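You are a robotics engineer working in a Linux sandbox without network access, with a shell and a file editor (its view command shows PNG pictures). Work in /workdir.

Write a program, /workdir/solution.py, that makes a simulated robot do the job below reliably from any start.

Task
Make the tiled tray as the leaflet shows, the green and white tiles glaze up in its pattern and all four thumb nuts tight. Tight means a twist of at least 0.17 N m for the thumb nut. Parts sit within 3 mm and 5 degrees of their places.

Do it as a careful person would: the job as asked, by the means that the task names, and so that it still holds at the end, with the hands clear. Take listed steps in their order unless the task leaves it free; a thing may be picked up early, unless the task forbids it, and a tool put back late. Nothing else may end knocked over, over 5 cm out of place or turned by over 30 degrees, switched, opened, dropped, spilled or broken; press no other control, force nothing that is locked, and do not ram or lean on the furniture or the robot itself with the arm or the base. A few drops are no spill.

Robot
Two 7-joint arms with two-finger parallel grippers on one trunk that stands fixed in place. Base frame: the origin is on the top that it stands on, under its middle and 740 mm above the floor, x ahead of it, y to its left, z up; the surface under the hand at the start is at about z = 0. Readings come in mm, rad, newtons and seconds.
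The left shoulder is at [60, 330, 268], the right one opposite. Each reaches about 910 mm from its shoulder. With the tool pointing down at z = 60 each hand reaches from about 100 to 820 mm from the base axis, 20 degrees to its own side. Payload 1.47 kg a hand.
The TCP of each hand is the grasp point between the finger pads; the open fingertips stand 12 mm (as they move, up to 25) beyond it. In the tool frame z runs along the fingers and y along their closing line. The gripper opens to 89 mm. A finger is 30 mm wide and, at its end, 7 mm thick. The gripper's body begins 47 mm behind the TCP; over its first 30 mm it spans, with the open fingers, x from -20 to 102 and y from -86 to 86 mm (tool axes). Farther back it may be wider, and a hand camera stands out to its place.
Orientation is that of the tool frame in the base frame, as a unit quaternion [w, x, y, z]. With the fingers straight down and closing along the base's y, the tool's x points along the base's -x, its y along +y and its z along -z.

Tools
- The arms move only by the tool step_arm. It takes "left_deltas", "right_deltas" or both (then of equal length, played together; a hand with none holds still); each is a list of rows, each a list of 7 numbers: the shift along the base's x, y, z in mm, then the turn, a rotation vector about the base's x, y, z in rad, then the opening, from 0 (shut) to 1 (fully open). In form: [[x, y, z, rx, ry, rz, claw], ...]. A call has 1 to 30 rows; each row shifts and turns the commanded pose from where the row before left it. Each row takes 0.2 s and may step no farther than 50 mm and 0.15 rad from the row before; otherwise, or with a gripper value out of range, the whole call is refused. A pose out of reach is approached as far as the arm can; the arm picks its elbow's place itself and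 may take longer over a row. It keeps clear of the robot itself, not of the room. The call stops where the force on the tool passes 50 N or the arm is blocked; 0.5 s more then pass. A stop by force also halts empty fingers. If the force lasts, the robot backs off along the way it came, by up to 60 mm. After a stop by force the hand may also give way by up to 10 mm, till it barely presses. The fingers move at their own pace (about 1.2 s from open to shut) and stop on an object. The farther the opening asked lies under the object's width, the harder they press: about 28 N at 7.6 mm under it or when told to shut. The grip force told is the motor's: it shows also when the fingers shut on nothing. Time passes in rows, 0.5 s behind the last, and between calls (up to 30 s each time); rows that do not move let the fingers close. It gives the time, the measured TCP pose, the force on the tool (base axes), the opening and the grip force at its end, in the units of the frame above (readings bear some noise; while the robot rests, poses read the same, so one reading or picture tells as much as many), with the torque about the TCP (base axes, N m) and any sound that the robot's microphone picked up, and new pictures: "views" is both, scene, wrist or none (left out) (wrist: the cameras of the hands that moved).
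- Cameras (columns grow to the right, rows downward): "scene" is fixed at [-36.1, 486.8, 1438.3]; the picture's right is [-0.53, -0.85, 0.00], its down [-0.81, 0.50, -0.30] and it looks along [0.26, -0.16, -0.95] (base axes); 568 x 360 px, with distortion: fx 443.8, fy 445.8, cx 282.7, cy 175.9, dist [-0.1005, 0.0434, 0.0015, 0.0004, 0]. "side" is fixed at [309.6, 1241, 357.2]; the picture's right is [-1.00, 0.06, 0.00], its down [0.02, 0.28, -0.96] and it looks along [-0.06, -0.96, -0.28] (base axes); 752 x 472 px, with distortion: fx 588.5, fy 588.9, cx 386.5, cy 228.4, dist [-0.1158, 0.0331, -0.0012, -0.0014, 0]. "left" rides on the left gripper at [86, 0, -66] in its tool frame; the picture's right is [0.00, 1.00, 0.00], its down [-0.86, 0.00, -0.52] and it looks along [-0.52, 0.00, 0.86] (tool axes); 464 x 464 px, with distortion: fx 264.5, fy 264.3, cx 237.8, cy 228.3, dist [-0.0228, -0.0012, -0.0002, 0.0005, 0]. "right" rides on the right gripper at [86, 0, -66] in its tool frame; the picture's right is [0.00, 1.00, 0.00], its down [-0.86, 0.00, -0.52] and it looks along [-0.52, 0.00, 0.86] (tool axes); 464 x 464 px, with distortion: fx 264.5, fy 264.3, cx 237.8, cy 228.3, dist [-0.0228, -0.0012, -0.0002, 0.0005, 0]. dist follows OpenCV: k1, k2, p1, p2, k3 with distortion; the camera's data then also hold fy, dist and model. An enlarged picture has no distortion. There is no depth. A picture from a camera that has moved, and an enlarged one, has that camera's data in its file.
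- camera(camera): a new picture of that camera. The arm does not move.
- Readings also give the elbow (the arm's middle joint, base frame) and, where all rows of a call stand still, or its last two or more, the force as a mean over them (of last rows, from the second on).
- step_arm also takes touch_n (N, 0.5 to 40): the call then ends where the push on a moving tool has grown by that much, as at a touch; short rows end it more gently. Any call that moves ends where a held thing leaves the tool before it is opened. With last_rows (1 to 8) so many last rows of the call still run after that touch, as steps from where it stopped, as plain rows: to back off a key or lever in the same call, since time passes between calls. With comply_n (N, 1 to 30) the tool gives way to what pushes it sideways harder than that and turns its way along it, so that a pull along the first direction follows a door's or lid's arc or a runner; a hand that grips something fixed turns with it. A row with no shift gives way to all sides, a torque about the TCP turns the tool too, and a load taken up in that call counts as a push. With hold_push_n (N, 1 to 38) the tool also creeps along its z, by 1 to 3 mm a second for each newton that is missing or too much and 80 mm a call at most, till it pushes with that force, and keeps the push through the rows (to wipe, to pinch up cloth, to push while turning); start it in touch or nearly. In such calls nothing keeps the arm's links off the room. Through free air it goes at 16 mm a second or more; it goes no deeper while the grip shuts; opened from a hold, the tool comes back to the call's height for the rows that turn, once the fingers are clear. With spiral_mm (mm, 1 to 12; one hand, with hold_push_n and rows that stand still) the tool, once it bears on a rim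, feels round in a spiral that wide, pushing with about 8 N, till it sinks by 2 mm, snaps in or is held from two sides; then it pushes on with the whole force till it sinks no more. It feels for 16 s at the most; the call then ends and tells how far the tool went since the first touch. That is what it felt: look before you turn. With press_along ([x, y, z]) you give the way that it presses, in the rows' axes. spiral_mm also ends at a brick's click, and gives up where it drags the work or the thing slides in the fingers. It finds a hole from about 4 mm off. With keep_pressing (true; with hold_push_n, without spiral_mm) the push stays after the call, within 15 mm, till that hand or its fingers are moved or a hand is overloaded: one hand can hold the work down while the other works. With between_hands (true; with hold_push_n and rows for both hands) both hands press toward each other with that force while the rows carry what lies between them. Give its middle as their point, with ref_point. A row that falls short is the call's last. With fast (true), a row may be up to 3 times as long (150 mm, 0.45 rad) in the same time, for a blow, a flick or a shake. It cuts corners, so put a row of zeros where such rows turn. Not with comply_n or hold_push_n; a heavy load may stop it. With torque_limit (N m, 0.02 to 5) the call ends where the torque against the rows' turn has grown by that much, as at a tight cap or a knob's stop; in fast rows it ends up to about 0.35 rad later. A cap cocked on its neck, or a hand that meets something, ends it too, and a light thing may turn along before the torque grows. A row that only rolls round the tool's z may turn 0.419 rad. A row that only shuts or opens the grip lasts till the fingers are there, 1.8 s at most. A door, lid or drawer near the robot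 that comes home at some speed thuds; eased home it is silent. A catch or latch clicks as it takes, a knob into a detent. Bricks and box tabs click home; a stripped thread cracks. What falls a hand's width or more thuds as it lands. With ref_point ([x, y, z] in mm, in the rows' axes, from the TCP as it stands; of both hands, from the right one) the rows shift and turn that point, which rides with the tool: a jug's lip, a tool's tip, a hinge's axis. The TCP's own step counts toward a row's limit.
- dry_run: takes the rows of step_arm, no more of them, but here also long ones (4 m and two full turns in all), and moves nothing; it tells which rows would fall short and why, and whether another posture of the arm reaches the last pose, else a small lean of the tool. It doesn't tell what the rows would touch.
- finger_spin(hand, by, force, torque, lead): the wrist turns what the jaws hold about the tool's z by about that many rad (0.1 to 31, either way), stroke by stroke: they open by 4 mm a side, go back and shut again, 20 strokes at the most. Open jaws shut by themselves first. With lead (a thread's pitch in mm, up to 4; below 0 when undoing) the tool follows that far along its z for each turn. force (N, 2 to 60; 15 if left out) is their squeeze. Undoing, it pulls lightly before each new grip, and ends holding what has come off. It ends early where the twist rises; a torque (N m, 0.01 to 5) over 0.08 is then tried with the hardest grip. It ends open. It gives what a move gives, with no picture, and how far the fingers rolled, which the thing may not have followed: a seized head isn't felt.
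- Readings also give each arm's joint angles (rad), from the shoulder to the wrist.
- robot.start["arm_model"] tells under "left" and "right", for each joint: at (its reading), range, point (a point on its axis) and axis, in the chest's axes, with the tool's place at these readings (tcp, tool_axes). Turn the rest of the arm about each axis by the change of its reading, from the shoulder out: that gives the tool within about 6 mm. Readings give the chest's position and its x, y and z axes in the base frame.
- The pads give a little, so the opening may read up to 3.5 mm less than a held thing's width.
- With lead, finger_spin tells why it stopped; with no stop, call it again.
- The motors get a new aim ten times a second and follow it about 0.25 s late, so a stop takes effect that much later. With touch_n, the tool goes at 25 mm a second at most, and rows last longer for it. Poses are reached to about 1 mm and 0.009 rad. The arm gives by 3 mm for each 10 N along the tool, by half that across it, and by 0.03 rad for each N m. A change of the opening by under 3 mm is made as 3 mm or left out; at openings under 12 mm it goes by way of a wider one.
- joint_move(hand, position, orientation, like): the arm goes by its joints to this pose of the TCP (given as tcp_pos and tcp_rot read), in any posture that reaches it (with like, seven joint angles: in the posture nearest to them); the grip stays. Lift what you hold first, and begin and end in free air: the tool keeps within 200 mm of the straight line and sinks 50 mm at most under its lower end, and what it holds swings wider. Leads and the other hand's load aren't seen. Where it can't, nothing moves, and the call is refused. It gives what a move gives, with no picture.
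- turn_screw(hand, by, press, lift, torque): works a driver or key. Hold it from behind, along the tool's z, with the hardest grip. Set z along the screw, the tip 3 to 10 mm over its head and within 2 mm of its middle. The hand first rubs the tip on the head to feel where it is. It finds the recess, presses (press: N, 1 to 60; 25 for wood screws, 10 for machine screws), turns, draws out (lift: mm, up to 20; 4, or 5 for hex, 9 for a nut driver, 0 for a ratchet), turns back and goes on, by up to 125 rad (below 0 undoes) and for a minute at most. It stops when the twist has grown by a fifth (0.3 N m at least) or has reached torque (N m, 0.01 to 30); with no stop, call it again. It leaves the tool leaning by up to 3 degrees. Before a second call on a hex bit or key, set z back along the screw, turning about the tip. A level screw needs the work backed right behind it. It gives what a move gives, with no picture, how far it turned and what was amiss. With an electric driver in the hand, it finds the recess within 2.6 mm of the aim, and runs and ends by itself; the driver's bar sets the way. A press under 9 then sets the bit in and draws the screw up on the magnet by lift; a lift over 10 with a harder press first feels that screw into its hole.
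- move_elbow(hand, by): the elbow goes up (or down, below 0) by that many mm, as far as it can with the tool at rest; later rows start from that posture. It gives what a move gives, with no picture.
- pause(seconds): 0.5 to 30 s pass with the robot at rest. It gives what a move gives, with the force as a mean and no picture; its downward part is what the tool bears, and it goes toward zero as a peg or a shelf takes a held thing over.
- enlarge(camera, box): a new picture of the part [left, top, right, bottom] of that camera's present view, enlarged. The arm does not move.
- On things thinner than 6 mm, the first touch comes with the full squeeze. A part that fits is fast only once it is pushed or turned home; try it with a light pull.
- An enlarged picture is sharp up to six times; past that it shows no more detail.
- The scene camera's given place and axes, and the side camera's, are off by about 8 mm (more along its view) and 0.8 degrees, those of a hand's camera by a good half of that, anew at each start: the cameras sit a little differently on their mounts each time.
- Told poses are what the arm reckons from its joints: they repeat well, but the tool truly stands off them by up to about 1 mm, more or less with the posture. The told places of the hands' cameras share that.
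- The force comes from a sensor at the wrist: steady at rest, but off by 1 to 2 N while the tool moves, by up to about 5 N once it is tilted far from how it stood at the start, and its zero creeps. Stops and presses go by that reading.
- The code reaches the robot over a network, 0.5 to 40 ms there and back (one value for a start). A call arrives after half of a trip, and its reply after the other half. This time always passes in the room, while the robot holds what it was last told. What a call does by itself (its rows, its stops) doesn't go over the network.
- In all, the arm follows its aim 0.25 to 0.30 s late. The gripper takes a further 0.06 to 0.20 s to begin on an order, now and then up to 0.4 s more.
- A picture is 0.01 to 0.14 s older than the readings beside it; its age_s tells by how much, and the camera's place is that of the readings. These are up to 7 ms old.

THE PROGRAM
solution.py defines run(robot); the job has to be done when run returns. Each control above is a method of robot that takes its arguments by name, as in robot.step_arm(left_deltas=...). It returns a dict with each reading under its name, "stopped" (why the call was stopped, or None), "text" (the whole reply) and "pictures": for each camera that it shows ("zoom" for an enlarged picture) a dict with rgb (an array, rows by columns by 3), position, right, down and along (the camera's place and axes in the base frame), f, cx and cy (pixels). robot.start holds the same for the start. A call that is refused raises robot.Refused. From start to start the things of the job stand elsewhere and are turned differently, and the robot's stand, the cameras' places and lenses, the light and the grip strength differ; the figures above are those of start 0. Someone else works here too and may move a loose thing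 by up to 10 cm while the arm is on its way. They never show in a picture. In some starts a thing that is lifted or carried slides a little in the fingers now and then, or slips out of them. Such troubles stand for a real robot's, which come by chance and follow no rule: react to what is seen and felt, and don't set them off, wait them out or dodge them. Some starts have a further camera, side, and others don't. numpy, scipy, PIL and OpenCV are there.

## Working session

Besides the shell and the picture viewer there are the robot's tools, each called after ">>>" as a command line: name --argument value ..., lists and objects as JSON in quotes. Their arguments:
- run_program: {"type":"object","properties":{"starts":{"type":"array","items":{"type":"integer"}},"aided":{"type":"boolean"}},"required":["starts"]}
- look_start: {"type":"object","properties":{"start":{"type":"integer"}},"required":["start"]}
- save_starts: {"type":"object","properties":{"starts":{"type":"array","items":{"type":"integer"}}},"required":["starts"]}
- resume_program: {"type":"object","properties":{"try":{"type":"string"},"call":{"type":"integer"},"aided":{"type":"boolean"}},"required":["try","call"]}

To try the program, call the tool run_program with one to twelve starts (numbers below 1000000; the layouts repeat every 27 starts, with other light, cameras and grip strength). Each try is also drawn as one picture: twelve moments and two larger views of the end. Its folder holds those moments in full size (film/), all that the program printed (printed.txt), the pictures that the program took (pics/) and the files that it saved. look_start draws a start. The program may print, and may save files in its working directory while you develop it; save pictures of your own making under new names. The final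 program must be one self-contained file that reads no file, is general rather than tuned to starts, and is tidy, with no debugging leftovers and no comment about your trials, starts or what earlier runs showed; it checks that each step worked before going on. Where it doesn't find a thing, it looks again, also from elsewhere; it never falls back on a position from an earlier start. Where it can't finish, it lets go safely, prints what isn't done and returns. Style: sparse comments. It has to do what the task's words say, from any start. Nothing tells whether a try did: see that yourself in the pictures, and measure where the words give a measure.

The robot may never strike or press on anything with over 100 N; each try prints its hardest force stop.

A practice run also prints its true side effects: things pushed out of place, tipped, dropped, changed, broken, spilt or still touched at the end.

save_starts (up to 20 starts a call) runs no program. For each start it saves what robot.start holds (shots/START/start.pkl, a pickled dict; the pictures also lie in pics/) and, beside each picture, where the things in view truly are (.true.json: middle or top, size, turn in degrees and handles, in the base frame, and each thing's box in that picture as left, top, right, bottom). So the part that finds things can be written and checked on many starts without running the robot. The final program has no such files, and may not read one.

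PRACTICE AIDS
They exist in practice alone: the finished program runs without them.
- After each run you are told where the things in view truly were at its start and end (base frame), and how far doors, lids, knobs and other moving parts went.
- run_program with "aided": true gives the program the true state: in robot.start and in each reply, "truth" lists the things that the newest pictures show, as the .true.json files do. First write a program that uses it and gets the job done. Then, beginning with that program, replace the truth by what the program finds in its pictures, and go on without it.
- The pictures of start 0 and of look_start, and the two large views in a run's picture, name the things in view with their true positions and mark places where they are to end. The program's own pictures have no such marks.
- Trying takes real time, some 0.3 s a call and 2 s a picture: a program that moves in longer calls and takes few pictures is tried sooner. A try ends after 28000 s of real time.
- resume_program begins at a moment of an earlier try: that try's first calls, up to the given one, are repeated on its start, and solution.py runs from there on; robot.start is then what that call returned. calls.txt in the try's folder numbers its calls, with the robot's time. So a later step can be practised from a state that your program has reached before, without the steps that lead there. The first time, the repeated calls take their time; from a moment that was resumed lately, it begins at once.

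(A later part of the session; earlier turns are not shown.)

```bash
cd /workdir; cat src/b_arm.py src/d_rig.py
```

```text
# ---------------------------------------------------------------- one arm

UPPER_ARM, FOREARM, WRIST_OFFSET, HAND_LENGTH, FULL_GAP = 297.7, 351.2, 76, 247, 88.8
DOWN = np.diag([-1.0, 1, -1, 1])


class Mishap(Exception):
    """Something went wrong that another attempt may put right."""


class Blocked(Mishap):
    """A move fell short."""


def tool_pose(x, y, z, yaw):
    """Fingers straight down, with the camera on the side opposite to yaw."""
    return pose(x, y, z, yaw) @ DOWN


def raised(T, height):
    return pose(z=height) @ T


def tilt_of(T):
    return np.arccos(min(abs(T[2, 2]), 1))


@lru_cache(maxsize=None)
def hand_points(gap):
    """Points of the fingers, the camera, the gripper's body and the wrist, in tool axes."""
    fingers = finger_boxes(gap)
    back = list(itertools.product([-45], (-32, -16, 0, 16, 32), (-85, -100, -115)))
    return np.vstack([box_points(fingers[::4], 8), box_points(fingers, 20), back,
                      box_points([(68, -18, -88, 102, 18, -47), (-38, -55, -130, 38, 55, -85)], 50),
                      box_points([(-38, -45, -280, 38, 45, -200)], 100)])


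def outfit(gap, kind=None, grasp=None):
    """Points of the hand and of what it holds, in tool axes."""
    hand = hand_points(round(gap))
    return np.vstack([hand, Part(kind, grasp).points(25)]) if kind else hand


class Arm:
    def __init__(self, robot, name):
        self.robot, self.name, self.reply = robot, name, robot.start
        model = robot.start['arm_model'][name]
        self.shoulder = np.add(model['point'][0], robot.start['chest position'])
        self.sense, self.outward = np.sign(model['axis'][0][2]), np.sign(self.shoulder[1])
        self.gap = FULL_GAP
        self.mount = inv(self.T) @ camera_pose(robot.start['pictures'][name])
        self.error, self.calibrated, self.table = np.eye(4), False, None
        self.load, self.grasp, self.taken_at = None, None, None

    def reading(self, key):
        return np.array(self.reply[f'{self.name}_{key}'], float)

    @property
    def T(self):
        T = pose(*self.reading('tcp_pos'))
        T[:3, :3] = Rotation.from_quat(np.roll(self.reading('tcp_rot'), -1)).as_matrix()
        return T

    def outfit(self):
        return outfit(float(self.reading('opening')), self.load and self.load.kind, self.grasp)

    def polar(self, T):
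        """Radius and bearing from the shoulder, height, roll of the wrist, and lean about the tool's x and y."""
        x, y = T[:2, 3] - self.shoulder[:2]
        bearing = np.arctan2(y, x)
        return np.array([np.hypot(x, y), bearing, T[2, 3], wrap(yaw_of(T) - bearing - PI),
                         -np.arcsin(T[2, 1]), np.arctan2(T[2, 0], -T[2, 2])])

    def from_polar(self, radius, bearing, z, roll, lean_x=0.0, lean_y=0.0):
        x, y = self.shoulder[:2] + radius * np.array([np.cos(bearing), np.sin(bearing)])
        return tool_pose(x, y, z, bearing + roll + PI) @ tipped(lean_x, lean_y)

    def present_polar(self):
        polar, joint = self.polar(self.T), -self.sense * self.reading('joint angles')[6]
        polar[3] = joint + wrap(polar[3] - joint)
        return polar

    def joints(self, T):
        """Shoulder, elbow and wrist for that pose of the tool, with the elbow up."""
        flange = T[:3, 3] - HAND_LENGTH * T[:3, 2]
        outward = unit((flange - self.shoulder) * [1, 1, 0])
        wrist = flange - WRIST_OFFSET * unit(outward - outward @ T[:3, 2] * T[:3, 2])
        span = max(norm(wrist - self.shoulder), 1)
        rise = (np.arcsin((wrist[2] - self.shoulder[2]) / span)
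                + np.arccos(np.clip((UPPER_ARM ** 2 + span ** 2 - FOREARM ** 2) / (2 * UPPER_ARM * span), -1, 1)))
        elbow = self.shoulder + UPPER_ARM * (np.cos(rise) * outward + [0, 0, np.sin(rise)])
        return self.shoulder, elbow, wrist

    def skeleton(self, T):
        joints = [*self.joints(T), *apply(T, [[0, 0, -HAND_LENGTH], [0, 0, -40], [60, 0, -70]])]
        return np.vstack([np.linspace(a, b, 5) for a, b in zip(joints, joints[1:])])

    def bulge(self, T):
        """The middle of the shoulder's housing, which stands out to the inner side."""
        return apply(pose(*self.shoulder, self.polar(T)[1]), [0, -70 * self.outward, 0])

    def follow(self, poses, gaps=None, **options):
        """Runs a row for each pose; False if the touch or twist that was asked for ended the move."""
        gaps = gaps or [self.gap] * len(poses)
        rows = [[*difference(a, b).tolist(), min(float(gap) / FULL_GAP, 1.0)]
                for a, b, gap in zip([self.T, *poses], poses, gaps)]
        for first in range(0, len(rows), 30):
            last = min(first + 30, len(rows)) - 1
            self.reply = self.robot.step_arm(**{f'{self.name}_deltas': rows[first:last + 1]}, **options)
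            stop, self.gap = self.reply['stopped'] or '', gaps[last]
            if 'left the tool' in stop and self.load:
                raise Mishap('the part slipped out of the fingers')
            if stop and options:
                return False
            if stop or apart(poses[last], self.T) > 12:
                raise Blocked(f'the {self.name} hand did not get to its aim')
        return True

    def line(self, target, step=25.0, turn=0.14, **options):
        return self.follow(between(self.T, target, step, turn), **options)

    def sink(self, target):
        """Goes down through space that should be free, slowly enough to stop if it is not."""
        if not self.line(target, 10, touch_n=9):
            raise Mishap(f'the {self.name} hand met something on its way down')

    def shift(self, x=0.0, y=0.0, z=0.0):
        self.line(pose(x, y, z) @ self.T, 10)

    def hover(self, target, height):
        """Comes down to that height over the target in stages, each of which corrects the last one's error."""
        for above in (7, 3, 0):
            self.line(raised(target, height + above), 10)

    def touch(self, target, beyond, step, force=2.5):
        """Sinks to the target's height and beyond till it touches; gives how far it stayed short."""
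        short = self.T[2, 3] - target[2, 3]
        for _ in range(3):
            self.line(raised(self.T, -short - beyond), step, touch_n=force)
            before, short = short, self.T[2, 3] - target[2, 3]
            if short < 2 or short > before - 0.7:
                break
        return short

    def circle(self, radius):
        """Rubs the load round on what it bears on, pressing lightly."""
        centre = self.T
        radii = radius * np.r_[0, 0.5, np.ones(17), 0.5, 0]
        self.follow([pose(r * np.cos(i * PI / 8), r * np.sin(i * PI / 8), -1.3) @ centre for i, r in enumerate(radii)]
                    + [centre])

    def roll_to(self, target):
        angle = wrap(yaw_of(self.T) - yaw_of(target))
        self.follow([self.T @ pose(yaw=a) for a in np.linspace(0, angle, int(abs(angle) / 0.415) + 2)[1:]] + [target])

    def grip(self, gap):
        if gap != self.gap:
            self.follow([self.T], [gap])
        return self.reading('opening')

    def holds(self):
        return self.load is not None and self.reading('opening') > self.gap + 2 and self.reading('grasp_force') > 4

    def winding(self):
        """How far the posture has drifted from that with the elbow up."""
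        return norm(self.reading('joint angles')[[2, 4]] * [1, 1.7])

    def unwind(self):
        """Brings the elbow back over the line from the shoulder to the upright hand."""
        _, bearing, _, roll, _, _ = self.polar(self.T)
        links = apply(pose(yaw=-bearing), np.diff(self.joints(self.T), axis=0))
        upper, fore = np.arctan2(links[:, 0], links[:, 2])
        like = np.array([self.sense * bearing, upper, 0, fore - upper, 0, PI - fore, -self.sense * roll])
        self.reply = self.robot.joint_move(hand=self.name, position=self.reading('tcp_pos').tolist(),
                                           orientation=self.reading('tcp_rot').tolist(), like=like.tolist())
        if self.reply['stopped']:
            raise Blocked(f'the {self.name} arm could not be unwound')

    def raise_elbow(self):
        sag = self.joints(self.T)[1][2] - self.reading('elbow')[2]
        if sag > 35:
            self.reply = self.robot.move_elbow(hand=self.name, by=min(float(sag), 150))

    def spin(self, angle, torque):
        """Turns a nut on by one stroke; True once it takes that torque."""
        self.reply = self.robot.finger_spin(hand=self.name, by=angle, lead=1.0, torque=torque)
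        self.gap = float(self.reading('opening'))
        return 'torque asked for' in (self.reply['stopped'] or '')

    def wring(self, angle, torque):
        """Turns a nut slowly with the hardest grip, which may slip on the knurls; True once it takes that torque."""
        gap, arc = self.gap, [self.T @ pose(yaw=a) for a in np.linspace(0, angle, 30)]
        self.follow(arc, [0] * len(arc), torque_limit=torque)
        felt = 'torque grew' in (self.reply['stopped'] or '')
        self.grip(gap)
        return felt

    def view_of(self, picture):
        view = View(picture, self.error, self.table)
        self.table, view.tool = view.table, view.told @ inv(self.mount)
        view.hide_fingers(self.reading('opening'), 1.5 if self.calibrated else 8)
        if self.load:
            self.load.T, view.loads = view.tool @ self.grasp, [self.load]
        return view

    def look(self):
        time.sleep(0.3)  # the arm lags its aim, and a picture is a little old
        return self.view_of(self.robot.camera(camera=self.name)['pictures'][self.name])


# ---------------------------------------------------------------- moving about and looking

HIGH, SURVEY, CLOSE, LOW = 330, 300, 170, 105
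MAST_RADIUS, BASE_RADIUS, EASY_RADIUS, FOREARM_BOW = 42, 65, 420, 110
HOPELESS = 7
SIDES = (-1.8, 0, 1.8)


def ramp(value, fine, risky):
    """0 on the safe side of fine, 1 at risky, and steeply more beyond."""
    return max((value - fine) / (risky - fine), 0) ** 2


class Rig:
    """Both arms with their cameras: picks safe poses and ways, and keeps the bench up to date."""

    def __init__(self, robot):
        self.robot, self.bench = robot, Bench()
        self.arms = [Arm(robot, 'left'), Arm(robot, 'right')]
        self.aim, self.failed_aims, self.failed_picks = None, [], []

    def other(self, arm):
        return self.arms[arm is self.arms[0]]

    def risk(self, arm, T, body, obstacles=()):
        """How risky it is to have the body's points at that tool pose; trouble begins at about 1."""
        points, skeleton = apply(T, body), arm.skeleton(T)
        elbow, wrist, flange = skeleton[[4, 9, 14]]
        span, radius = norm(wrist - arm.shoulder), norm((flange - arm.shoulder)[:2])
        bearing, roll = arm.polar(T)[[1, 3]]
        forearm, side = unit(wrist - elbow), np.array([-np.sin(bearing), np.cos(bearing), 0])
        roll = max(abs(roll), abs(np.arctan2(forearm @ T[:3, 1], forearm @ T[:3, 0])))
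        bend, leaning_back = np.linalg.det([[forearm, T[:3, 2], side], [arm.shoulder - elbow, side, [0, 0, 1]]])
        flank = side * arm.outward * (FOREARM_BOW + 0.7 * max(leaning_back, 0))  # such an elbow drifts sideways
        posts = np.array([[0, 0], self.other(arm).shoulder[:2], arm.shoulder[:2]])
        to_posts = cdist(points[:, :2], posts) - [MAST_RADIUS, BASE_RADIUS, BASE_RADIUS]
        to_posts[:, 1] -= np.interp(points[:, 2], [130, 220], [0, 60])
        hazard = self.bench.hazard(points).max()
        to_mast, to_other = cdist(skeleton[:15, :2], posts[:2]).min(0)
        risk = (ramp(span, 620, 636) + 0.1 * ramp(span, 450, 620) + ramp(radius, 240, 205) + ramp(radius, 206, 196)
                + ramp(roll, 2.4, 2.95) + 0.01 * roll ** 2 + ramp(-arm.outward * bearing, 1.6, 2.0)
                + 1.5 * tilt_of(T) * ramp(bend, 0.45, 0.1)
                + ramp(to_posts.min(), 32, 10) + ramp(to_mast, 135, 90) + ramp(to_other, 210, 160)
                + 1.5 * np.log1p(ramp(hazard, -28, 3) + 3 * ramp(hazard, -10, 5))
                + 0.5 * ramp(self.bench.hazard(skeleton[4:8] + flank).max(), -110, 130) + ramp(wrist[2], 135, 85))
        if obstacles:
            hand = points[:len(hand_points(0))] + [0, 0, 3]
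            risk += ramp(clearance(hand, obstacles), 5, 1.5) + ramp(hand[:, 2].min(), 3, -1)
        for failed_arm, aim in self.failed_aims:
            if failed_arm is arm:
                risk += 0.5 * np.exp(-norm(difference(aim, T) / [40, 40, 200, 0.5, 0.5, 0.5]) ** 2)
        return risk

    def effort(self, arm, T):
        return 0.0003 * norm(T[:3, 3] - arm.T[:3, 3]) + 0.03 * abs(arm.polar(T)[3] - arm.present_polar()[3])

    def lifted(self, arm, T):
        """The pose, raised so that the fingers and their load, which may droop, pass over all parts."""
        skyline, points = max([STUD_TOP] + [p.top for p in self.bench.parts]), arm.outfit()
        lowest = (apply(T, points)[:, 2] - 0.05 * norm(points, axis=1)).min()
        return raised(T, max(skyline + 19 - lowest, 0))

    def route(self, arm, target):
        """Poses on a way round the shoulder to the target, by a detour if that is safer."""
        start, end, body = arm.present_polar(), arm.polar(target), arm.outfit()

        def through(*corners, step=60, turn=0.3):
            poses = []
            for a, b in zip(corners, corners[1:]):
                d = b - a
                length, angle = norm([d[0], max(a[0], b[0]) * d[1], d[2]]), abs(d[1] + d[3]) + norm(d[4:])
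                poses += [arm.from_polar(*p) for p in np.linspace(a, b, int(max(length / step, angle / turn)) + 2)[1:]]
            return poses

        def rating(*corners):
            risks = [self.risk(arm, T, body) for T in through(*corners)]
            return max(max(risks) - unavoidable, 0) + 0.03 * sum(risks) + 0.004 * len(risks), corners

        unavoidable = max(self.risk(arm, T, body) for T in (arm.T, target))
        ways = [rating(start, end)]
        if ways[0][0] > 0.3 + 0.1 * unavoidable:
            middle = (start + end) / 2
            for radius, bearings, z, roll in itertools.product(
                    (250, 320, 390, 460, 530, 610), ([start[1]], [middle[1]], [end[1]], [start[1], end[1]]),
                    (middle[2], max(start[2], end[2], 200)), (start[3], middle[3], end[3])):
                ways.append(rating(start, *[np.r_[radius, bearing, z, roll, middle[4:]] for bearing in bearings], end))
            for z in (200, HIGH):
                ways.append(rating(start, *[np.r_[p[:2], max(z, p[2]), p[3:]] for p in (start, end)], end))
        return through(*cheapest(ways)[1], step=32 if arm.load else 46, turn=0.14)

    def rise(self, arm):
        """Lifts the hand clear of the parts."""
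        for _ in range(4):
            with suppress(Blocked):
                target = self.lifted(arm, arm.T)
                if target[2, 3] > arm.T[2, 3] + 2:
                    arm.line(target, 16)
                return
            self.edge_away(arm)
        raise Blocked(f'the {arm.name} hand could not be lifted')

    def edge_away(self, arm):
        """Frees a blocked arm by a short move; safe ones that lead toward the open table are tried first."""
        ahead, body = arm.from_polar(EASY_RADIUS, -0.5 * arm.outward, CLOSE, 0), arm.outfit()
        aims = [pose(*32 * direction[:2], 6) @ arm.T for direction in RING[::4]] + [arm.T @ pose(z=-32)]
        aims.sort(key=lambda T: self.risk(arm, T, body, self.bench.parts) + 0.003 * norm((T - ahead)[:3, 3])
                  + ramp(clearance(apply(T, body), self.bench.parts), 3, -3))
        for T in aims[:7]:
            with suppress(Blocked):
                if arm.line(T, 8, touch_n=6):
                    return

    def make_way(self, arm, poses):
        """Takes the other arm away if it is near those poses of this one."""
        other = self.other(arm)
        busy = np.vstack([np.r_[arm.skeleton(T), apply(T, arm.outfit()[::9] * 0.6)] for T in poses[::-3]])

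        def crowding(T):
            return (ramp(cdist(other.skeleton(T)[3:], busy).min(), 270, 190)
                    + 0.5 * ramp(cdist([other.bulge(T)], busy).min(), 190, 130))

        if crowding(other.T) > 0.15:
            outward, roll = other.outward, np.clip(other.present_polar()[3], -1.3, 1.3)
            z, *lean = other.polar(other.T)[[2, 4, 5]] if other.load else [HIGH]
            parks = [other.from_polar(radius, outward * bearing, z, roll, *lean)
                     for radius in (250, 340, 460) for bearing in np.arange(-0.6, 1.9, 0.3)]
            _, park = cheapest((2 * crowding(T) + self.risk(other, T, other.outfit()) - 0.03 * outward * other.polar(T)[1], T)
                               for T in parks)
            if crowding(park) < crowding(other.T) - 0.1:
                self.travel(other, park, first=False)

    def tidy_posture(self, arm, allowed):
        """Stands an empty hand upright, and unwinds the arm, if either is far from its usual posture."""
        high = tool_pose(*arm.T[:2, 3], max(arm.T[2, 3], CLOSE), yaw_of(arm.T))
        if (arm.winding() > allowed or tilt_of(arm.T) > 0.5) and not arm.load and self.risk(arm, high, arm.outfit()) < 0.6:
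            arm.line(high)
            if arm.winding() > 0.5:
                arm.unwind()
        arm.raise_elbow()

    def travel(self, arm, target, gap=None, first=True):
        """Goes to the target, or over it if it is low; the arm that comes first has the right of way."""
        self.rise(arm)
        self.tidy_posture(arm, 1.2)
        start, poses = arm.T, self.route(arm, self.lifted(arm, target))
        if first:
            self.make_way(arm, poses)
        self.aim = arm, target
        try:
            arm.follow(poses, [arm.gap if gap is None else gap] * len(poses))
        except Blocked:
            reached = np.argmin([apart(T, arm.T) for T in poses])
            arm.line(poses[reached - 4] if reached >= 4 else start)
            if not reached:
                self.edge_away(arm)
            raise
        if target[2, 3] >= CLOSE:
            self.tidy_posture(arm, 0.5)

    def viewpoint(self, point, height, arms, roll):
        """Cost, arm and pose for a picture of that point: from that height if it is safe, with about that roll."""
        options = [(2 * HOPELESS, arms[0], arms[0].T)]
        stands = [(0, height, 0.45), (0.3, height, 0.65), (1.3, height, 0.85),
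                  (2.5, SURVEY, 0.45), (2.8, SURVEY, 0.65), (3, SURVEY, 0.85), (3.3, SURVEY, 1.3)]
        for (dislike, z, slant), arm, yaw in itertools.product(stands, arms, np.arange(16) * PI / 8):
            if dislike < cheapest(options)[0]:
                T = tool_pose(*point[:2], z, yaw + yaw_of(arm.T)) @ pose(x=slant * (z + 66) - 86)
                unwanted = self.effort(arm, T) if roll is None else 0.3 * (arm.polar(T)[3] - roll) ** 2
                risk = self.risk(arm, T, outfit(FULL_GAP))
                options.append((risk + 0.6 * risk ** 2 + dislike + unwanted, arm, T))
        return cheapest(options)

    def strain(self, arm, point, height):
        """How hard it is for the arm to look at the point from three sides."""
        return 0.3 * (arm is not self.aim[0]) + sum(self.viewpoint(point, height, [arm], roll)[0] for roll in SIDES)

    def look_at(self, point, height, arms=None, roll=None):
        _, arm, T = self.viewpoint(point, height, arms or [arm for arm in self.arms if not arm.load], roll)
        self.travel(arm, T, None if arm.load else FULL_GAP)
        return arm.look()

    def study(self, view, wanted=None):
        sure = self.bench.refresh(view, wanted)
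        self.bench.chart(view)
        return sure

    def glance(self):
        self.bench.chart(View(self.robot.camera(camera='scene')['pictures']['scene']), 20)

    def find_board(self):
        bench = self.bench
        bench.board = bench.board or Part('board', pose())
        for roll in (None, 0, 1.5, -1.5, None, 0):
            point, _ = bench.lead(['board'])
            view = self.look_at(point, SURVEY, roll=roll)
            if bench.find_tray(view, point):
                return
            bench.chart(view)
            self.glance()
        raise Mishap('the board was not found')

    def relocate_tray(self):
        for roll in (None, 1.5, -1.5):
            near = self.bench.board.centre
            if self.bench.find_tray(self.look_at(near, SURVEY, roll=roll), near):
                return
        self.glance()
        self.find_board()

    def calibrate(self, arm, play):
        board, views = Part('board', self.bench.board.T), []
        side = np.copysign(1, arm.present_polar()[3])
        for height, roll in ((SURVEY, 1.9), (SURVEY, 0), (SURVEY, -1.9), (LOW, -1.4), (LOW, 1.4)):
            views.append(self.look_at(board.centre, height, [arm], side * roll))
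            self.bench.chart(views[-1])
        error, support = fit_mount(views, board, play)
        if support < 0.55:
            raise Mishap(f'the {arm.name} camera could not be calibrated')
        arm.error, arm.calibrated = error, True
        self.bench.move_tray(board.T)
        for view in views:
            self.study(view)

    def examine(self, guess):
        """Looks from three sides at what may be a fallen part, and enters it as it truly lies; False if it is none."""
        bench, height = self.bench, guess.centre[2] + 95 + guess.size[0] / 4
        arm = min(self.arms, key=lambda arm: self.strain(arm, guess.centre, height))
        views = [self.look_at(guess.centre, height, [arm], roll) for roll in SIDES]
        bench.loose = [p for p in bench.loose if p is not guess]
        _, guess = bench.rummage(views, guess.kind, guess.centre, int(guess.size[0] / 2 + 50))
        agreement, part = recognise(views, guess, bench.parts)
        if agreement < 0.68 or clearance(part.centre[None], bench.tray + bench.lying(part.kind)) < part.size[2] / 2 - 4:
            return False
        bench.level(part)
        stand_in(part)
        if part.toppled is None:
            bench.settle(part)
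        bench.loose.append(part)
        part.trust, part.clutter = EXAMINED, bench.clutter_round(views, part)
        return True

    def missing(self, kinds):
        return [kind for kind in kinds if len(self.bench.known(kind)) < KIT[kind]]

    def search(self, kinds, looks):
        """Looks around till all parts of those kinds are known."""
        bench, decoys = self.bench, []
        for look in range(looks):
            if not self.missing(kinds):
                return
            at_loss = bench.last_loss is not None and look % 3 == 0
            point, searched = (bench.last_loss, look // 3) if at_loss else bench.lead(self.missing(kinds))
            view = self.look_at(point, (SURVEY, CLOSE)[searched % 2], roll=(None, 1.7, -1.7, 0, None)[searched % 5])
            self.study(view)
            for kind in self.missing(kinds) if searched or bench.last_loss is not None else ():
                score, guess = bench.rummage([view], kind, point, 210, decoys)
                if score > 0.35 and not self.examine(guess):
                    decoys.append(guess)

    def take_stock(self, kinds=KIT, looks=7):
        """Finds the missing parts of those kinds, and makes sure how each new one lies."""
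        for _ in range(2):
            self.search(kinds, looks)
            if all([self.examine(part) for part in list(self.bench.loose) if part.trust == GLIMPSED]):
                return

    def survey(self):
        if not all(arm.calibrated for arm in self.arms):
            self.glance()
            for arm in self.arms:
                arm.line(raised(arm.T, HIGH - arm.T[2, 3]))
                self.bench.chart(arm.look())
            self.find_board()
            handier_first = sorted(self.arms, key=lambda arm: self.strain(arm, self.bench.board.centre, SURVEY))
            for arm, play in zip(handier_first, (30, 0.8)):
                self.glance()
                self.calibrate(arm, play)
        self.glance()
        self.search(KIT, 10)
        for part in self.bench.loose:
            part.trust = max(part.trust, SURVEYED)
        self.bench.rests = [Part(p.kind, p.T) for p in self.bench.loose if p.is_tile]
```

```bash
cd /workdir; cat src/e_job.py
```

```text
# ---------------------------------------------------------------- the job

THREAD, STROKE, TIGHT, WELL_TIGHT = 5.6, 2.05, 0.17, 0.25
ATTEMPTS = 15
MOST_HEEL = 0.96  # beyond it the gripper's knuckle meets the table before the fingertips do


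class Step:
    """A part's place on the board, where along it the fingers hold it, and how far off its place it is laid down."""

    def __init__(self, half_turn, kind, place, hold=0, offset=(0, 0)):
        self.kind, self.hold = kind, hold
        self.place = pose(yaw=half_turn * PI) @ pose(*place)
        self.laid = self.place @ pose(*offset)


STEPS = [Step(half_turn, *row) for row in [
    ('long rail', (0, -86.6, BOARD_TOP, 0), -38, (0, 0.6)),
    ('white tile', (-25.6, -25.2, BOARD_TOP, -PI / 2), 20),
    ('green tile', (-50.7, 50.9, BOARD_TOP, PI), 44, (43, 0)),
    ('green tile', (-76.0, -25.3, BOARD_TOP, PI / 2), 0, (0, 13)),
    ('short rail', (111.6, 0, BOARD_TOP, PI / 2), -14, (0, 0.6)),
    ('thumb nut', (111, 86, RAIL_TOP, 0)),
    ('thumb nut', (111, -86, RAIL_TOP, 0)),
] for half_turn in (0, 1)]


def turns(kind):
    """The turns that leave a part of that kind looking the same."""
    return np.arange(12) * PI / 6 if kind == 'thumb nut' else (0, PI)


def grip_for(kind, shift=0.0, lean=0.0, heel=0.0):
    """The tool's pose in the part's frame; it leans about its y and heels about the part's length."""
    tips = max(FINGERTIPS[kind], 2 + 15 * abs(np.sin(lean)), 18 * abs(np.sin(heel)))
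    return tool_pose(shift, 0, tips, 0) @ tipped(heel, lean) @ pose(z=-tip_reach(size_of(kind)[1]))


def all_grips(kind):
    """Every grip that can carry the part, with how much less it is liked than the plain one."""
    end = max(size_of(kind)[0] / 2 - 6, 10)
    ways = itertools.product({0, -0.35 * end, 0.35 * end, -0.7 * end, 0.7 * end}, (0, -0.25, 0.25, -0.45, 0.45))
    return sorted([(0.006 * abs(shift) + 1.2 * abs(lean), grip_for(kind, shift, lean)) for shift, lean in ways],
                  key=lambda way: way[0])


def fouling(T, gap, clutter):
    return ramp(box_distance(finger_boxes(gap), apply(inv(T), clutter)).min(initial=9), 2.5, 0)


def righting(part, turn, grip):
    """What a grip on a toppled part leaves to be desired, and the grip to put it down with so that it rolls back."""
    x, y, z = part.toppled @ (part.T @ pose(yaw=turn))[:3, :3]
    shift, lean = apply(grip, [0, 0, tip_reach(part.size[1])])[0], np.arcsin(grip[2, 0])
    if part.material != BRASS:
        heel = 0 if part.is_tile else np.clip(-np.arctan2(y, z), -MOST_HEEL, MOST_HEEL)
        return 3 * abs(lean * heel), grip_for(part.kind, shift, lean, heel)
    wanted = wrap(-np.arctan2(x, z) - 1) + 1
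    final = np.clip(lean + wanted, -0.45, 1.05)
    dislike = 2 * abs(y) + 2 * max(min(abs(wanted), 1.3) - abs(final - lean), 0) + ramp(abs(lean), 0.25, 0.4)
    return dislike, grip_for(part.kind, shift, final)


class Assembly(Rig):
    def __init__(self, robot):
        super().__init__(robot)
        self.tight = set()

    def misplacement(self, step, part):
        """How far the part is off its place in mm; a degree of turn counts as 0.7 mm."""
        off = inv(self.bench.board.T @ step.place) @ part.T
        return max(norm(off[:2, 3]), np.degrees(abs(wrap(yaw_of(off), PI))) * 0.7)

    # ------------------------------------------------------------ choosing grips

    def placings(self, step):
        """The ways to put the part in: risk, arm, grip, and the part's turn on its place."""
        body = outfit(size_of(step.kind)[1] + 8)
        for arm, turn in itertools.product(self.arms, turns(step.kind)):
            grip = grip_for(step.kind, step.hold * (np.cos(turn) if 'tile' in step.kind else 1))
            T = self.bench.board.T @ step.laid @ pose(yaw=turn) @ grip
            rolls = np.linspace(0, STROKE, 4) if step.kind == 'thumb nut' else [0]
            yield max(self.risk(arm, T @ pose(yaw=roll), body) for roll in rolls), arm, grip, turn

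    def picking(self, arm, part, grip):
        """The risk of taking the part with that grip, and the best way to do it."""
        others, options = [p for p in self.bench.parts if p is not part], [(HOPELESS, None)]
        for (dislike, play), turn in itertools.product(((0, 9), (0.15, 4)), turns(part.kind)):
            dislike += 2.5 * sum(norm(spot - part.centre) < 10 for spot in self.failed_picks)
            if part.toppled is not None:
                dislike += righting(part, turn, grip)[0]
            if dislike < cheapest(options)[0]:
                T, gap = part.T @ pose(yaw=turn) @ grip, part.size[1] + 2 * play
                risk = max(self.risk(arm, T, outfit(gap), others), self.risk(arm, T @ pose(z=-70), outfit(gap)))
                risk += fouling(T, gap, part.clutter)
                options.append((risk + dislike + 0.3 * self.effort(arm, T), (arm, part, grip, turn, gap)))
        return cheapest(options)

    def any_picking(self, part):
        options = [(HOPELESS, None)]
        for (dislike, grip), arm in itertools.product(all_grips(part.kind), self.arms):
            if dislike < cheapest(options)[0]:
                risk, way = self.picking(arm, part, grip)
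                options.append((risk + dislike, way))
        return cheapest(options)

    def free_spot(self, arm, takers, keep_off):
        """The tool's pose that lays its load on bare table where one of the takers can pick it up, or else back."""
        bench, kind, size = self.bench, arm.load.kind, arm.load.size
        room, body = bench.room(keep_off), arm.outfit()
        spine = np.outer(np.linspace(-0.5, 0.5, 7), [size[0] - size[1], 0, 0])
        spots = []
        for cell in bench.cells[::3, ::3][room[::3, ::3] > size[1] / 2 + 12]:
            reach = [norm((cell - a.shoulder)[:2]) for a in (arm, takers[0][0])]
            rough = 0.0006 * norm(cell - arm.T[:3, 3]) + ramp(max(reach), 560, 720) + ramp(min(reach), 290, 200)
            for yaw in np.arange(12) * PI / 6 if rough < 2 else []:
                T = pose(*cell[:2], 0, yaw_of(arm.T) + yaw)
                margin = bench.read(room, apply(T, spine)).min() - size[1] / 2
                if margin > 12:
                    spots.append((rough + 0.4 * ramp(margin, 45, 22) + 0.02 * abs(wrap(yaw)), T))
        options = [(HOPELESS, arm.taken_at)]
        for rough, T in sorted(spots, key=lambda spot: spot[0])[:1500]:
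            if rough + 0.15 < cheapest(options)[0]:
                tool = T @ inv(arm.grasp)
                points, tilt = apply(tool, body), tilt_of(tool)
                risk = rough + max(self.risk(arm, tool, body, bench.parts), self.risk(arm, raised(tool, 70), body))
                risk += ramp(bench.read(room, points[points[:, 2] < 25 + 40 * tilt ** 2]).min(), 15, 5)
                risk += 8 * tilt ** 2 * self.effort(arm, tool)
                if risk < cheapest(options)[0]:
                    taking = min(self.picking(taker, Part(kind, T), grip)[0] for taker, grip in takers)
                    options.append((risk + min(taking, 4), tool))
        return cheapest(options)[1]

    # ------------------------------------------------------------ handling

    def pick(self, arm, part, grip, turn, gap):
        bench, upright = self.bench, part.toppled is None
        part.T = part.T @ pose(yaw=turn)
        self.travel(arm, part.T @ grip @ pose(z=-70), gap)
        if part not in self.study(arm.look(), part):
            bench.forget(part)
            raise Mishap(f'the {part.kind} is no longer where it was')
        if upright:
            bench.settle(part)
        target = part.T @ grip
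        self.failed_picks.append(part.centre)
        arm.line(raised(target, 55))
        arm.sink(raised(target, 34))
        arm.sink(raised(target, 22))
        if arm.touch(target, 0, 4, 4) > 2.5:
            part.trust = GLIMPSED
            raise Mishap(f'the fingers found no room beside the {part.kind}')
        if abs(arm.grip(part.size[1] - 10) - part.size[1] + 0.5) > (3 if upright else 7):
            bench.forget(part)
            raise Mishap(f'the fingers missed the {part.kind}')
        self.failed_picks.pop()
        bench.loose.remove(part)
        arm.load, arm.grasp, arm.taken_at = part, inv(grip if upright else righting(part, 0, grip)[1]), target
        self.rise(arm)
        if not arm.holds():
            raise Mishap(f'the {part.kind} slipped out of the fingers')

    def gauge_load(self, arm):
        """Measures how the load sits in the fingers; gives the picture."""
        view, part = arm.look(), arm.load
        if not arm.holds():
            raise Mishap(f'the {part.kind} slipped out of the fingers')
        freedom = [3, 1, 2, 0.002, 0.05, 0.002] if part.material == BRASS else [8, 1, 3, 0.005, 0.1, 0.01]
        trials = [(0.45, part.T)]
        for reach in (3, 6, 12):
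            if cheapest(trials)[0] > 0.12:
                part.T = trials[0][1]
                doubt = 1 - fit([view], [part], self.bench.parts, freedom, reach).support
                trials.append((doubt + 0.01 * norm(difference(trials[0][1], part.T)), part.T))
        part.T = cheapest(trials)[1]
        arm.grasp = inv(view.tool) @ part.T
        return view

    def release(self, arm, play):
        T = arm.T @ arm.grasp
        part, arm.load = Part(arm.load.kind, pose(*T[:3, 3], yaw_of(T))), None
        arm.follow([arm.T] * 3, [part.size[1] + 2 * play] * 3)
        return part

    def set_aside(self, arm, takers=None, keep_off=()):
        upright = arm.load.toppled is None
        if upright:
            self.gauge_load(arm)
        target = self.free_spot(arm, takers or [(arm, grip_for(arm.load.kind))], keep_off)
        self.travel(arm, target)
        arm.sink(raised(target, 16))
        arm.touch(target, 6, 1.5)
        part = self.release(arm, 8 if upright or arm.load.is_tile else 2)
        part.trust = SURVEYED if upright else GLIMPSED
        self.bench.settle(part)
        self.bench.loose.append(part)
        arm.line(arm.T @ pose(z=-20), 5)
        self.rise(arm)

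    def move_aside(self, part, takers=None, keep_off=()):
        _, way = self.any_picking(part)
        if not way:
            part.trust = GLIMPSED
            if not self.loosen(part) and not self.shove(part):
                self.remove_neighbour(part)
            raise Mishap(f'neither hand can take the {part.kind}')
        self.pick(*way)
        self.set_aside(way[0], takers, keep_off)

    def remove_neighbour(self, part):
        neighbours = [p for p in self.bench.loose if p is not part and clearance(part.points(10), [p]) < 25]
        _, way = cheapest([(HOPELESS, None)] + [self.any_picking(p) for p in neighbours])
        if way:
            self.pick(*way)
            self.set_aside(way[0])

    def clear_away(self, hinders, keep_off=()):
        """Moves the loose parts that hinder aside, the uppermost first."""
        for _ in STEPS:
            if parts := [part for part in self.bench.loose if hinders(part)]:
                self.move_aside(max(parts, key=lambda part: part.centre[2]), keep_off=keep_off)

    def loosen(self, part):
        """Slides a level part away from what keeps the fingers off it; False if that would not help."""
        if part.material == BRASS or tilt_of(part.T) > 0.12:
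            return False
        start, others = part.T, [p for p in self.bench.parts if p is not part]
        room, options = min(clearance(part.points(10), others), 0), [(HOPELESS, start)]
        for direction in RING[::6]:
            for length in (12, 24, 36):
                part.T = start @ pose(*length * direction)
                if clearance(part.points(10), others) < room - 2 or part.distance(part.clutter - [0, 0, 5]).min(initial=9) < -2:
                    break
                options.append((self.any_picking(part)[0] + 0.01 * length, part.T))
        part.T, goal = start, cheapest(options)[1]
        if goal is not start:
            self.drag(part, between(start, goal, 3, 0.02))
        return goal is not start

    def shove(self, part):
        """Pushes a part along with the shut fingers, off what it leans on; False if they can't get behind it."""
        others, room = [p for p in self.bench.parts if p is not part], self.bench.room(())
        options = [(HOPELESS, None, None, None)]
        for arm, turn, quarter in itertools.product(self.arms, turns(part.kind), range(4)):
            behind, ahead = apply(part.T @ pose(yaw=turn), [[-part.size[0] / 2 - 22, 0, 0], [part.size[0] / 2 + 40, 0, 0]])
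            T = tool_pose(*behind[:2], max(behind[2], 0) + 2 + tip_reach(0), yaw_of(part.T) + turn + quarter * PI / 2)
            motion = pose(*50 * unit((ahead - behind)[:2]))
            risk = max(self.risk(arm, at, outfit(0), others) + fouling(at, 0, part.clutter) for at in (T, motion @ T))
            options.append((risk + self.effort(arm, T) + ramp(self.bench.read(room, ahead[None])[0], 40, 0), arm, T, motion))
        _, arm, T, motion = cheapest(options)
        if arm:
            self.travel(arm, T, 0)
            arm.touch(T, 0, 4)
            arm.shift(z=0.7)
            arm.line(motion @ arm.T, 4, touch_n=6)
            self.rise(arm)
            part.T = pose(*0.8 * motion[:2, 3]) @ part.T
        return arm is not None

    def drag(self, part, path):
        """Slides a tile or rail along the path by pressing the spread fingertips on it."""
        gap, motion, options = 56, path[-1] @ inv(part.T), []
        for arm, turn in itertools.product(self.arms, (PI / 2, -PI / 2)):
            T = part.T @ tool_pose(0, 0, part.size[2] + tip_reach(gap), turn)
            risk = max(self.risk(arm, T, outfit(gap), self.bench.rails), self.risk(arm, motion @ T, outfit(gap)))
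            options.append((risk + self.effort(arm, T), arm, T))
        _, arm, T = cheapest(options)
        self.travel(arm, T, gap)
        arm.sink(raised(T, 6))
        if abs(arm.touch(T, 4, 0.7)) > 3:
            raise Mishap(f'the {part.kind} is not at the height that was expected')
        arm.shift(z=-1.7)
        arm.follow([stage @ inv(part.T) @ arm.T for stage in path])
        part.T = path[-1]
        self.rise(arm)

    def hauling(self, goal):
        """The risk of sliding the tray there by one of its rails, and the arm, the rail and the tool's pose for it."""
        motion, body, options = goal @ inv(self.bench.board.T), outfit(32), []
        for arm, rail, shift, turn in itertools.product(self.arms, self.bench.rails, (-50, 0, 50), (0, PI)):
            T = rail.T @ pose(z=1.5, yaw=turn) @ grip_for('short rail', shift)
            risk = max(self.risk(arm, T, body, self.bench.loose), self.risk(arm, motion @ T, body))
            options.append((risk + self.effort(arm, T) + 0.002 * abs(shift), arm, rail, T))
        return cheapest(options)

    def haul(self, goal):
        bench, (_, arm, rail, T) = self.bench, self.hauling(goal)
        motion = goal @ inv(bench.board.T)
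        self.travel(arm, T, 32)
        self.make_way(arm, [motion @ T])
        arm.sink(raised(T, 14))
        if arm.touch(T, 0, 3) > 2.5 or abs(arm.grip(rail.size[1] - 10) - rail.size[1]) > 4:
< truncated lines 295-302 >
...the steps

    def position_tray(self, step):
        """Slides the tray to where the hands can work on it, if it lies awkwardly for the step."""
        bench, start = self.bench, self.bench.board.T
        later = [other for other in STEPS if other not in bench.placed and other is not step]

        def sweep(move):
            return [Part('board', advanced(start, move * share)) for share in (0.25, 0.5, 0.75, 1)]

        def in_the_way(move, parts, margin=8):
            return [p for p in parts if clearance(p.points(20), sweep(move)) < margin]

        def awkwardness(T):
            bench.move_tray(T)
            now, *risks = [cheapest(self.placings(other))[0] for other in [step, *later]]
            bench.move_tray(start)
            return 1.2 * now + min(max(risks, default=0) + 0.2 * sum(risks), 1.7)

        if not bench.rails or cheapest(self.placings(step))[0] < 0.8:
            return
        options = [(awkwardness(start), None)]
        moves = [np.array([x, y, 0, 0, 0, yaw]) for x, y in itertools.product(range(-180, 181, 30), repeat=2)
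                 for yaw in (0, -0.4, 0.4)]
        for move in sorted(moves, key=norm)[1:]:
            goal = advanced(start, move)
            trouble = 0.5 + 0.003 * apart(start, goal)
            if trouble < cheapest(options)[0] and not in_the_way(move, bench.rests, 22):
                trouble += ramp(bench.hazard(Part('board', goal).points(20)).max(), -40, -10)
                trouble += sum(0.3 + p.size[0] / 400 for p in in_the_way(move, bench.loose)) + 0.5 * self.hauling(goal)[0]
                if trouble < cheapest(options)[0]:
                    options.append((trouble + awkwardness(goal), move))
        move = cheapest(options)[1]
        if move is not None:
            self.clear_away(lambda part: in_the_way(move, [part]), sweep(move))
            self.haul(advanced(start, move))
            self.inspect()

    def choose_first_side(self):
        """The pattern is the same after a half turn, so the long rail that is easier to place may go first."""
        first, second = (cheapest(self.placings(step))[0] for step in STEPS[:2])
        if second < first:
            self.bench.move_tray(self.bench.board.T @ pose(yaw=PI))

    def adopt(self, step):
        """Counts a part that has fallen into the step's place as placed; so too a tile that can only be slid there."""
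        bench = self.bench
        for part in bench.lying(step.kind):
            if bench.board.distance(part.centre) < 25 and part.toppled is None:
                off = inv(bench.board.T @ step.place) @ part.T
                if part.is_tile:
                    fits = norm(off[:2, 3]) < 55 and abs(wrap(yaw_of(off), PI)) < 0.3 or self.any_picking(part)[0] > 3
                else:
                    fits = norm(off[:2, 3]) < 2
                if fits and tilt_of(off) < 0.06 and off[2, 3] < 3 + THREAD * (part.material == BRASS):
                    bench.loose.remove(part)
                    bench.placed[step] = part
                    return True
        return False

    def clear_site(self, step):
        bench = self.bench
        site = Part(step.kind, bench.board.T @ step.laid)
        needed = np.vstack([site.points(8), apply(site.T @ grip_for(step.kind, step.hold), outfit(site.size[1] + 10))])
        self.clear_away(lambda part: clearance(needed, [part]) < 5 or bench.is_heaped(part))

    def fetch(self, step):
        """Picks up a part for the step, first passing it on if no one grip can both take and place it."""
        for count in range(1, 8):
            self.take_stock([step.kind], 1 if self.bench.lying(step.kind) else 10)
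            parts, placings = self.bench.lying(step.kind), sorted(self.placings(step), key=lambda way: way[0])
            if not parts:
                raise Mishap(f'no {step.kind} was found')
            if placings[0][0] > HOPELESS:
                raise Mishap(f"neither hand reaches the {step.kind}'s place")
            options, upright = [(2 * HOPELESS, None, 0)], [p for p in parts if p.toppled is None]
            for arm in self.arms:
                for (risk, _, grip, turn), part in itertools.product([w for w in placings if w[1] is arm][:2], upright):
                    pick_risk, way = self.picking(arm, part, grip)
                    options.append((risk + pick_risk, way, turn))
            risk, way, turn = cheapest(options)
            relay = placings[0][0] + 0.9 * count
            if risk > relay:
                relay_risk, relay_part = cheapest((self.any_picking(p)[0], p) for p in parts)
                if risk > relay + relay_risk or not way:
                    self.move_aside(relay_part, [placings[0][1:3]])
                    continue
            self.pick(*way)
            return way[0], turn
        raise Mishap(f'the {step.kind} could not be taken in a way that suits its place')

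    def line_up(self, arm, site):
        """Looks at load and tray together; gives the tool's pose that puts the load on the site."""
        beside = pose(*-30 * unit(site[:2, 3])) @ site @ pose(x=-16 * (arm.load.material == WOOD))
        self.travel(arm, self.bench.board.T @ beside @ inv(arm.grasp))
        if not self.bench.track(self.gauge_load(arm)):
            self.relocate_tray()
            self.travel(arm, self.bench.board.T @ beside @ inv(arm.grasp))
            if not self.bench.track(self.gauge_load(arm), 3, 0.5):
                raise Mishap('the tray is not where it was last seen')
        target = self.bench.board.T @ site @ inv(arm.grasp)
        fingers = apply(raised(target, 3), outfit(arm.load.size[1] + 4))
        if tilt_of(target) > 0.2 or clearance(fingers, self.bench.tray) < 0:
            raise Mishap(f'the {arm.load.kind} has slid too far in the fingers')
        return target

    def seat(self, arm, step, target):
        """Lowers a rail or tile, feeling for the way in; True if it went all the way down."""
        for radius in (0, 0.8) if arm.load.is_tile else (0, 0.8, 1.4, 2.0, 1.4):
            if radius:
                arm.circle(radius)
            if arm.touch(target, 3, 1.2) < 3.5:
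                self.gauge_load(arm)
                if arm.load.top - step.place[2, 3] - arm.load.size[2] < (4 if arm.load.is_tile else 8):
                    if not arm.load.is_tile:
                        arm.shift(*1.6 * unit(arm.load.centre - self.bench.board.centre)[:2])
                    return True
        return False

    def start_thread(self, arm, target):
        """Sets the nut on the stud and gives it a first turn; True if it then withstands a light pull."""
        weight = arm.reading('contact_force')[2]
        if arm.touch(target, -2, 0.5, 2) > STUD_TOP - RAIL_TOP + 3:
            return False
        arm.shift(z=-0.7)
        nut = arm.T @ arm.grasp
        arm.follow([nut @ pose(z=-a / (2 * PI), yaw=-a) @ inv(arm.grasp) for a in np.linspace(0, STROKE, 15)[1:]])
        for pull, back in ((2.2, 1.5), (1.8, 3.3)):
            arm.shift(z=pull)
            if weight - arm.reading('contact_force')[2] > 1.3:
                arm.shift(z=-back)
                return True
        return False

    def put_in(self, step):
        bench = self.bench
        arm, turn = self.fetch(step)
        site = step.laid @ pose(yaw=turn)
        for offset in ((0, 0), (0, 0), (0, 1), (0.9, -0.5), (-0.9, -0.5)):
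            target = self.line_up(arm, site @ pose(*offset))
            arm.line(self.lifted(arm, target), 10)
            arm.hover(target, STUD_TOP + 4 - step.place[2, 3])
            if self.start_thread(arm, target) if step.kind == 'thumb nut' else self.seat(arm, step, target):
                part = bench.placed[step] = self.release(arm, 3 if 'tile' in step.kind else 4)
                part.T[2, 3] = BOARD_TOP
                if not part.is_tile:
                    part.T = raised(bench.board.T @ step.place, THREAD * (part.material == BRASS))
                return arm, bench.board.T @ site
        raise Mishap(f'the {step.kind} does not go into its place')

    def tighten(self, step, arm=None, site=None):
        """Runs the nut down with quick strokes, and tightens it with ones that feel the torque."""
        nut, grip = self.bench.placed[step], grip_for(step.kind)
        shut, free = 16, 29
        if arm:
            start = site @ grip
            arm.roll_to(raised(start, 3))
        else:
            _, arm, _, turn = cheapest(self.placings(step))
            start = self.bench.board.T @ step.place @ pose(yaw=turn) @ grip
            self.travel(arm, start, free + 6)
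            arm.line(raised(start, 5), 5)
        arm.line(start)
        arm.grip(shut)
        arc = [pose(z=a / (2 * PI), yaw=a) for a in np.linspace(0, STROKE, 6)]
        stroke, gaps = arc[1:] + arc[::-1] + arc[:1], [shut] * 5 + [free] * 6 + [shut]
        for _ in range(int((nut.T[2, 3] - RAIL_TOP - 1.3) * PI / STROKE)):
            if abs(arm.reading('opening') - 2 * NUT_RADIUS) > 3:
                raise Mishap('the fingers lost the thumb nut')
            nut.T = raised(nut.T, -STROKE / PI)
            if not arm.follow([arm.T @ T for T in stroke * 2], gaps * 2, torque_limit=0.12):
                break
        for count in range(24):
            if abs(wrap(yaw_of(arm.T) - yaw_of(start))) > 0.1:
                arm.grip(max(free, arm.gap))
                arm.roll_to(start)
            slipping = count > 7 and count % 2
            if arm.wring(1.2, TIGHT + 0.003 * (23 - count)) if slipping else arm.spin(STROKE, WELL_TIGHT):
                nut.T = self.bench.board.T @ step.place
                self.tight.add(step)
                return
        raise Mishap('the thumb nut does not get tight')

    def inspect(self):
        """Measures where the tiles lie in the tray, and checks that nothing is missing from it."""
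        bench, views = self.bench, []
        doubtful = list(bench.placed.values())
        for roll in (None, 1.6, -1.6):
            views.append(self.look_at(bench.board.centre, CLOSE, roll=roll))
            if not bench.track(views[-1]):
                self.relocate_tray()
                continue
            doubtful = [part for part in doubtful if not bench.confirm(views[-1], part)]
            self.study(views[-1])
            if not doubtful:
                return
        for part in doubtful:
            buried = clearance(part.points(10) + [0, 0, 9], bench.loose) < 5
            glints = part.material == BRASS and max(colour_match(view, part, bench.parts)[0] for view in views) > 0.5
            if not buried and not glints:
                bench.forget(part)
                raise Mishap(f'a {part.kind} is not in its place')

    def slide(self, step, place):
        """Slides the step's tile toward that place on the board; False if it is hemmed in."""
        tile, aim = self.bench.placed[step], self.bench.board.T @ place
        goal = advanced(tile.T, [*(aim - tile.T)[:2, 3], 0, 0, 0, wrap(yaw_of(aim) - yaw_of(tile.T), PI)])
        path = self.bench.slideway(tile, goal)
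        if apart(path[-1], goal) > max(apart(tile.T, goal) - 2, 1):
            return False
        self.drag(tile, path)
        return True

    def stray_tiles(self, allowed):
        return [step for step in STEPS if 'tile' in step.kind and step in self.bench.placed
                and self.misplacement(step, self.bench.placed[step]) >= allowed]

    def true_up(self):
        """Slides the tiles to their places; if they block each other, the outer ones are first drawn back."""
        for allowed in (1.4, 1.6, 1.8, 2.0, 2.0, 2.2, 2.2, 2.4):
            self.inspect()
            if not self.stray_tiles(allowed):
                return
            if not any(self.slide(step, step.place) for step in self.stray_tiles(allowed)):
                for step in reversed(self.stray_tiles(0)):
                    self.slide(step, step.laid)
        raise Mishap('a tile does not slide to its place')

    def build(self, steps):
        for step in steps:
            hand = ()
            if step not in self.bench.placed:
                self.tight.discard(step)
                if not self.adopt(step):
                    self.clear_site(step)
                    if self.stray_tiles(2.5):
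                        self.true_up()
                    self.position_tray(step)
                    self.clear_site(step)
                    hand = self.put_in(step)
                if step in self.stray_tiles(5):
                    self.slide(step, step.place)
            if step.kind == 'thumb nut' and step not in self.tight:
                self.tighten(step, *hand)
        self.true_up()

    # ------------------------------------------------------------ mishaps

    def free_hands(self):
        for arm in self.arms:
            if arm.load and not arm.holds():
                arm.load.T = arm.T @ arm.grasp
                self.bench.forget(arm.load)
                arm.load = None
            if not arm.load and arm.reading('grasp_force') > 4:
                arm.grip(min(arm.reading('opening') + 8, FULL_GAP))
            self.rise(arm)
        for arm in self.arms:
            if arm.load:
                self.set_aside(arm)

    def insist(self, action, *arguments):
        self.failed_aims, self.failed_picks = [], []
        for attempt in range(ATTEMPTS):
            try:
                if attempt:
                    self.free_hands()
                    if all(arm.calibrated for arm in self.arms):
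                        if not self.bench.track(self.look_at(self.bench.board.centre, CLOSE)):
                            self.relocate_tray()
                        self.take_stock()
                        self.inspect()
                return action(*arguments)
            except (Mishap, self.robot.Refused) as trouble:
                if attempt == ATTEMPTS - 1:
                    raise
                if self.aim:
                    self.failed_aims += [self.aim] * (3 if isinstance(trouble, Blocked) else 1)

    def withdraw(self):
        try:
            self.free_hands()
        finally:
            for arm in self.arms:
                if arm.load:
                    arm.line(raised(arm.T, -arm.T[2, 3]), 3, touch_n=3)
                    self.release(arm, 6)
                arm.line(raised(arm.T, max(CLOSE - arm.T[2, 3], 0)))


def run(robot):
    job = Assembly(robot)
    try:
        job.insist(job.survey)
        job.choose_first_side()
        for count in range(1, len(STEPS) + 1):
            job.insist(job.build, STEPS[:count])
    except (Mishap, robot.Refused) as trouble:
        left = [step.kind for step in STEPS if step not in (job.tight if step.kind == 'thumb nut' else job.bench.placed)]
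        print(f'The tray is not finished: {trouble}. Still to be fitted: {", ".join(left) or "nothing"}.')
    try:
        job.withdraw()
    except (Mishap, robot.Refused) as trouble:
        print(f'The hands may not be clear: {trouble}.')
```

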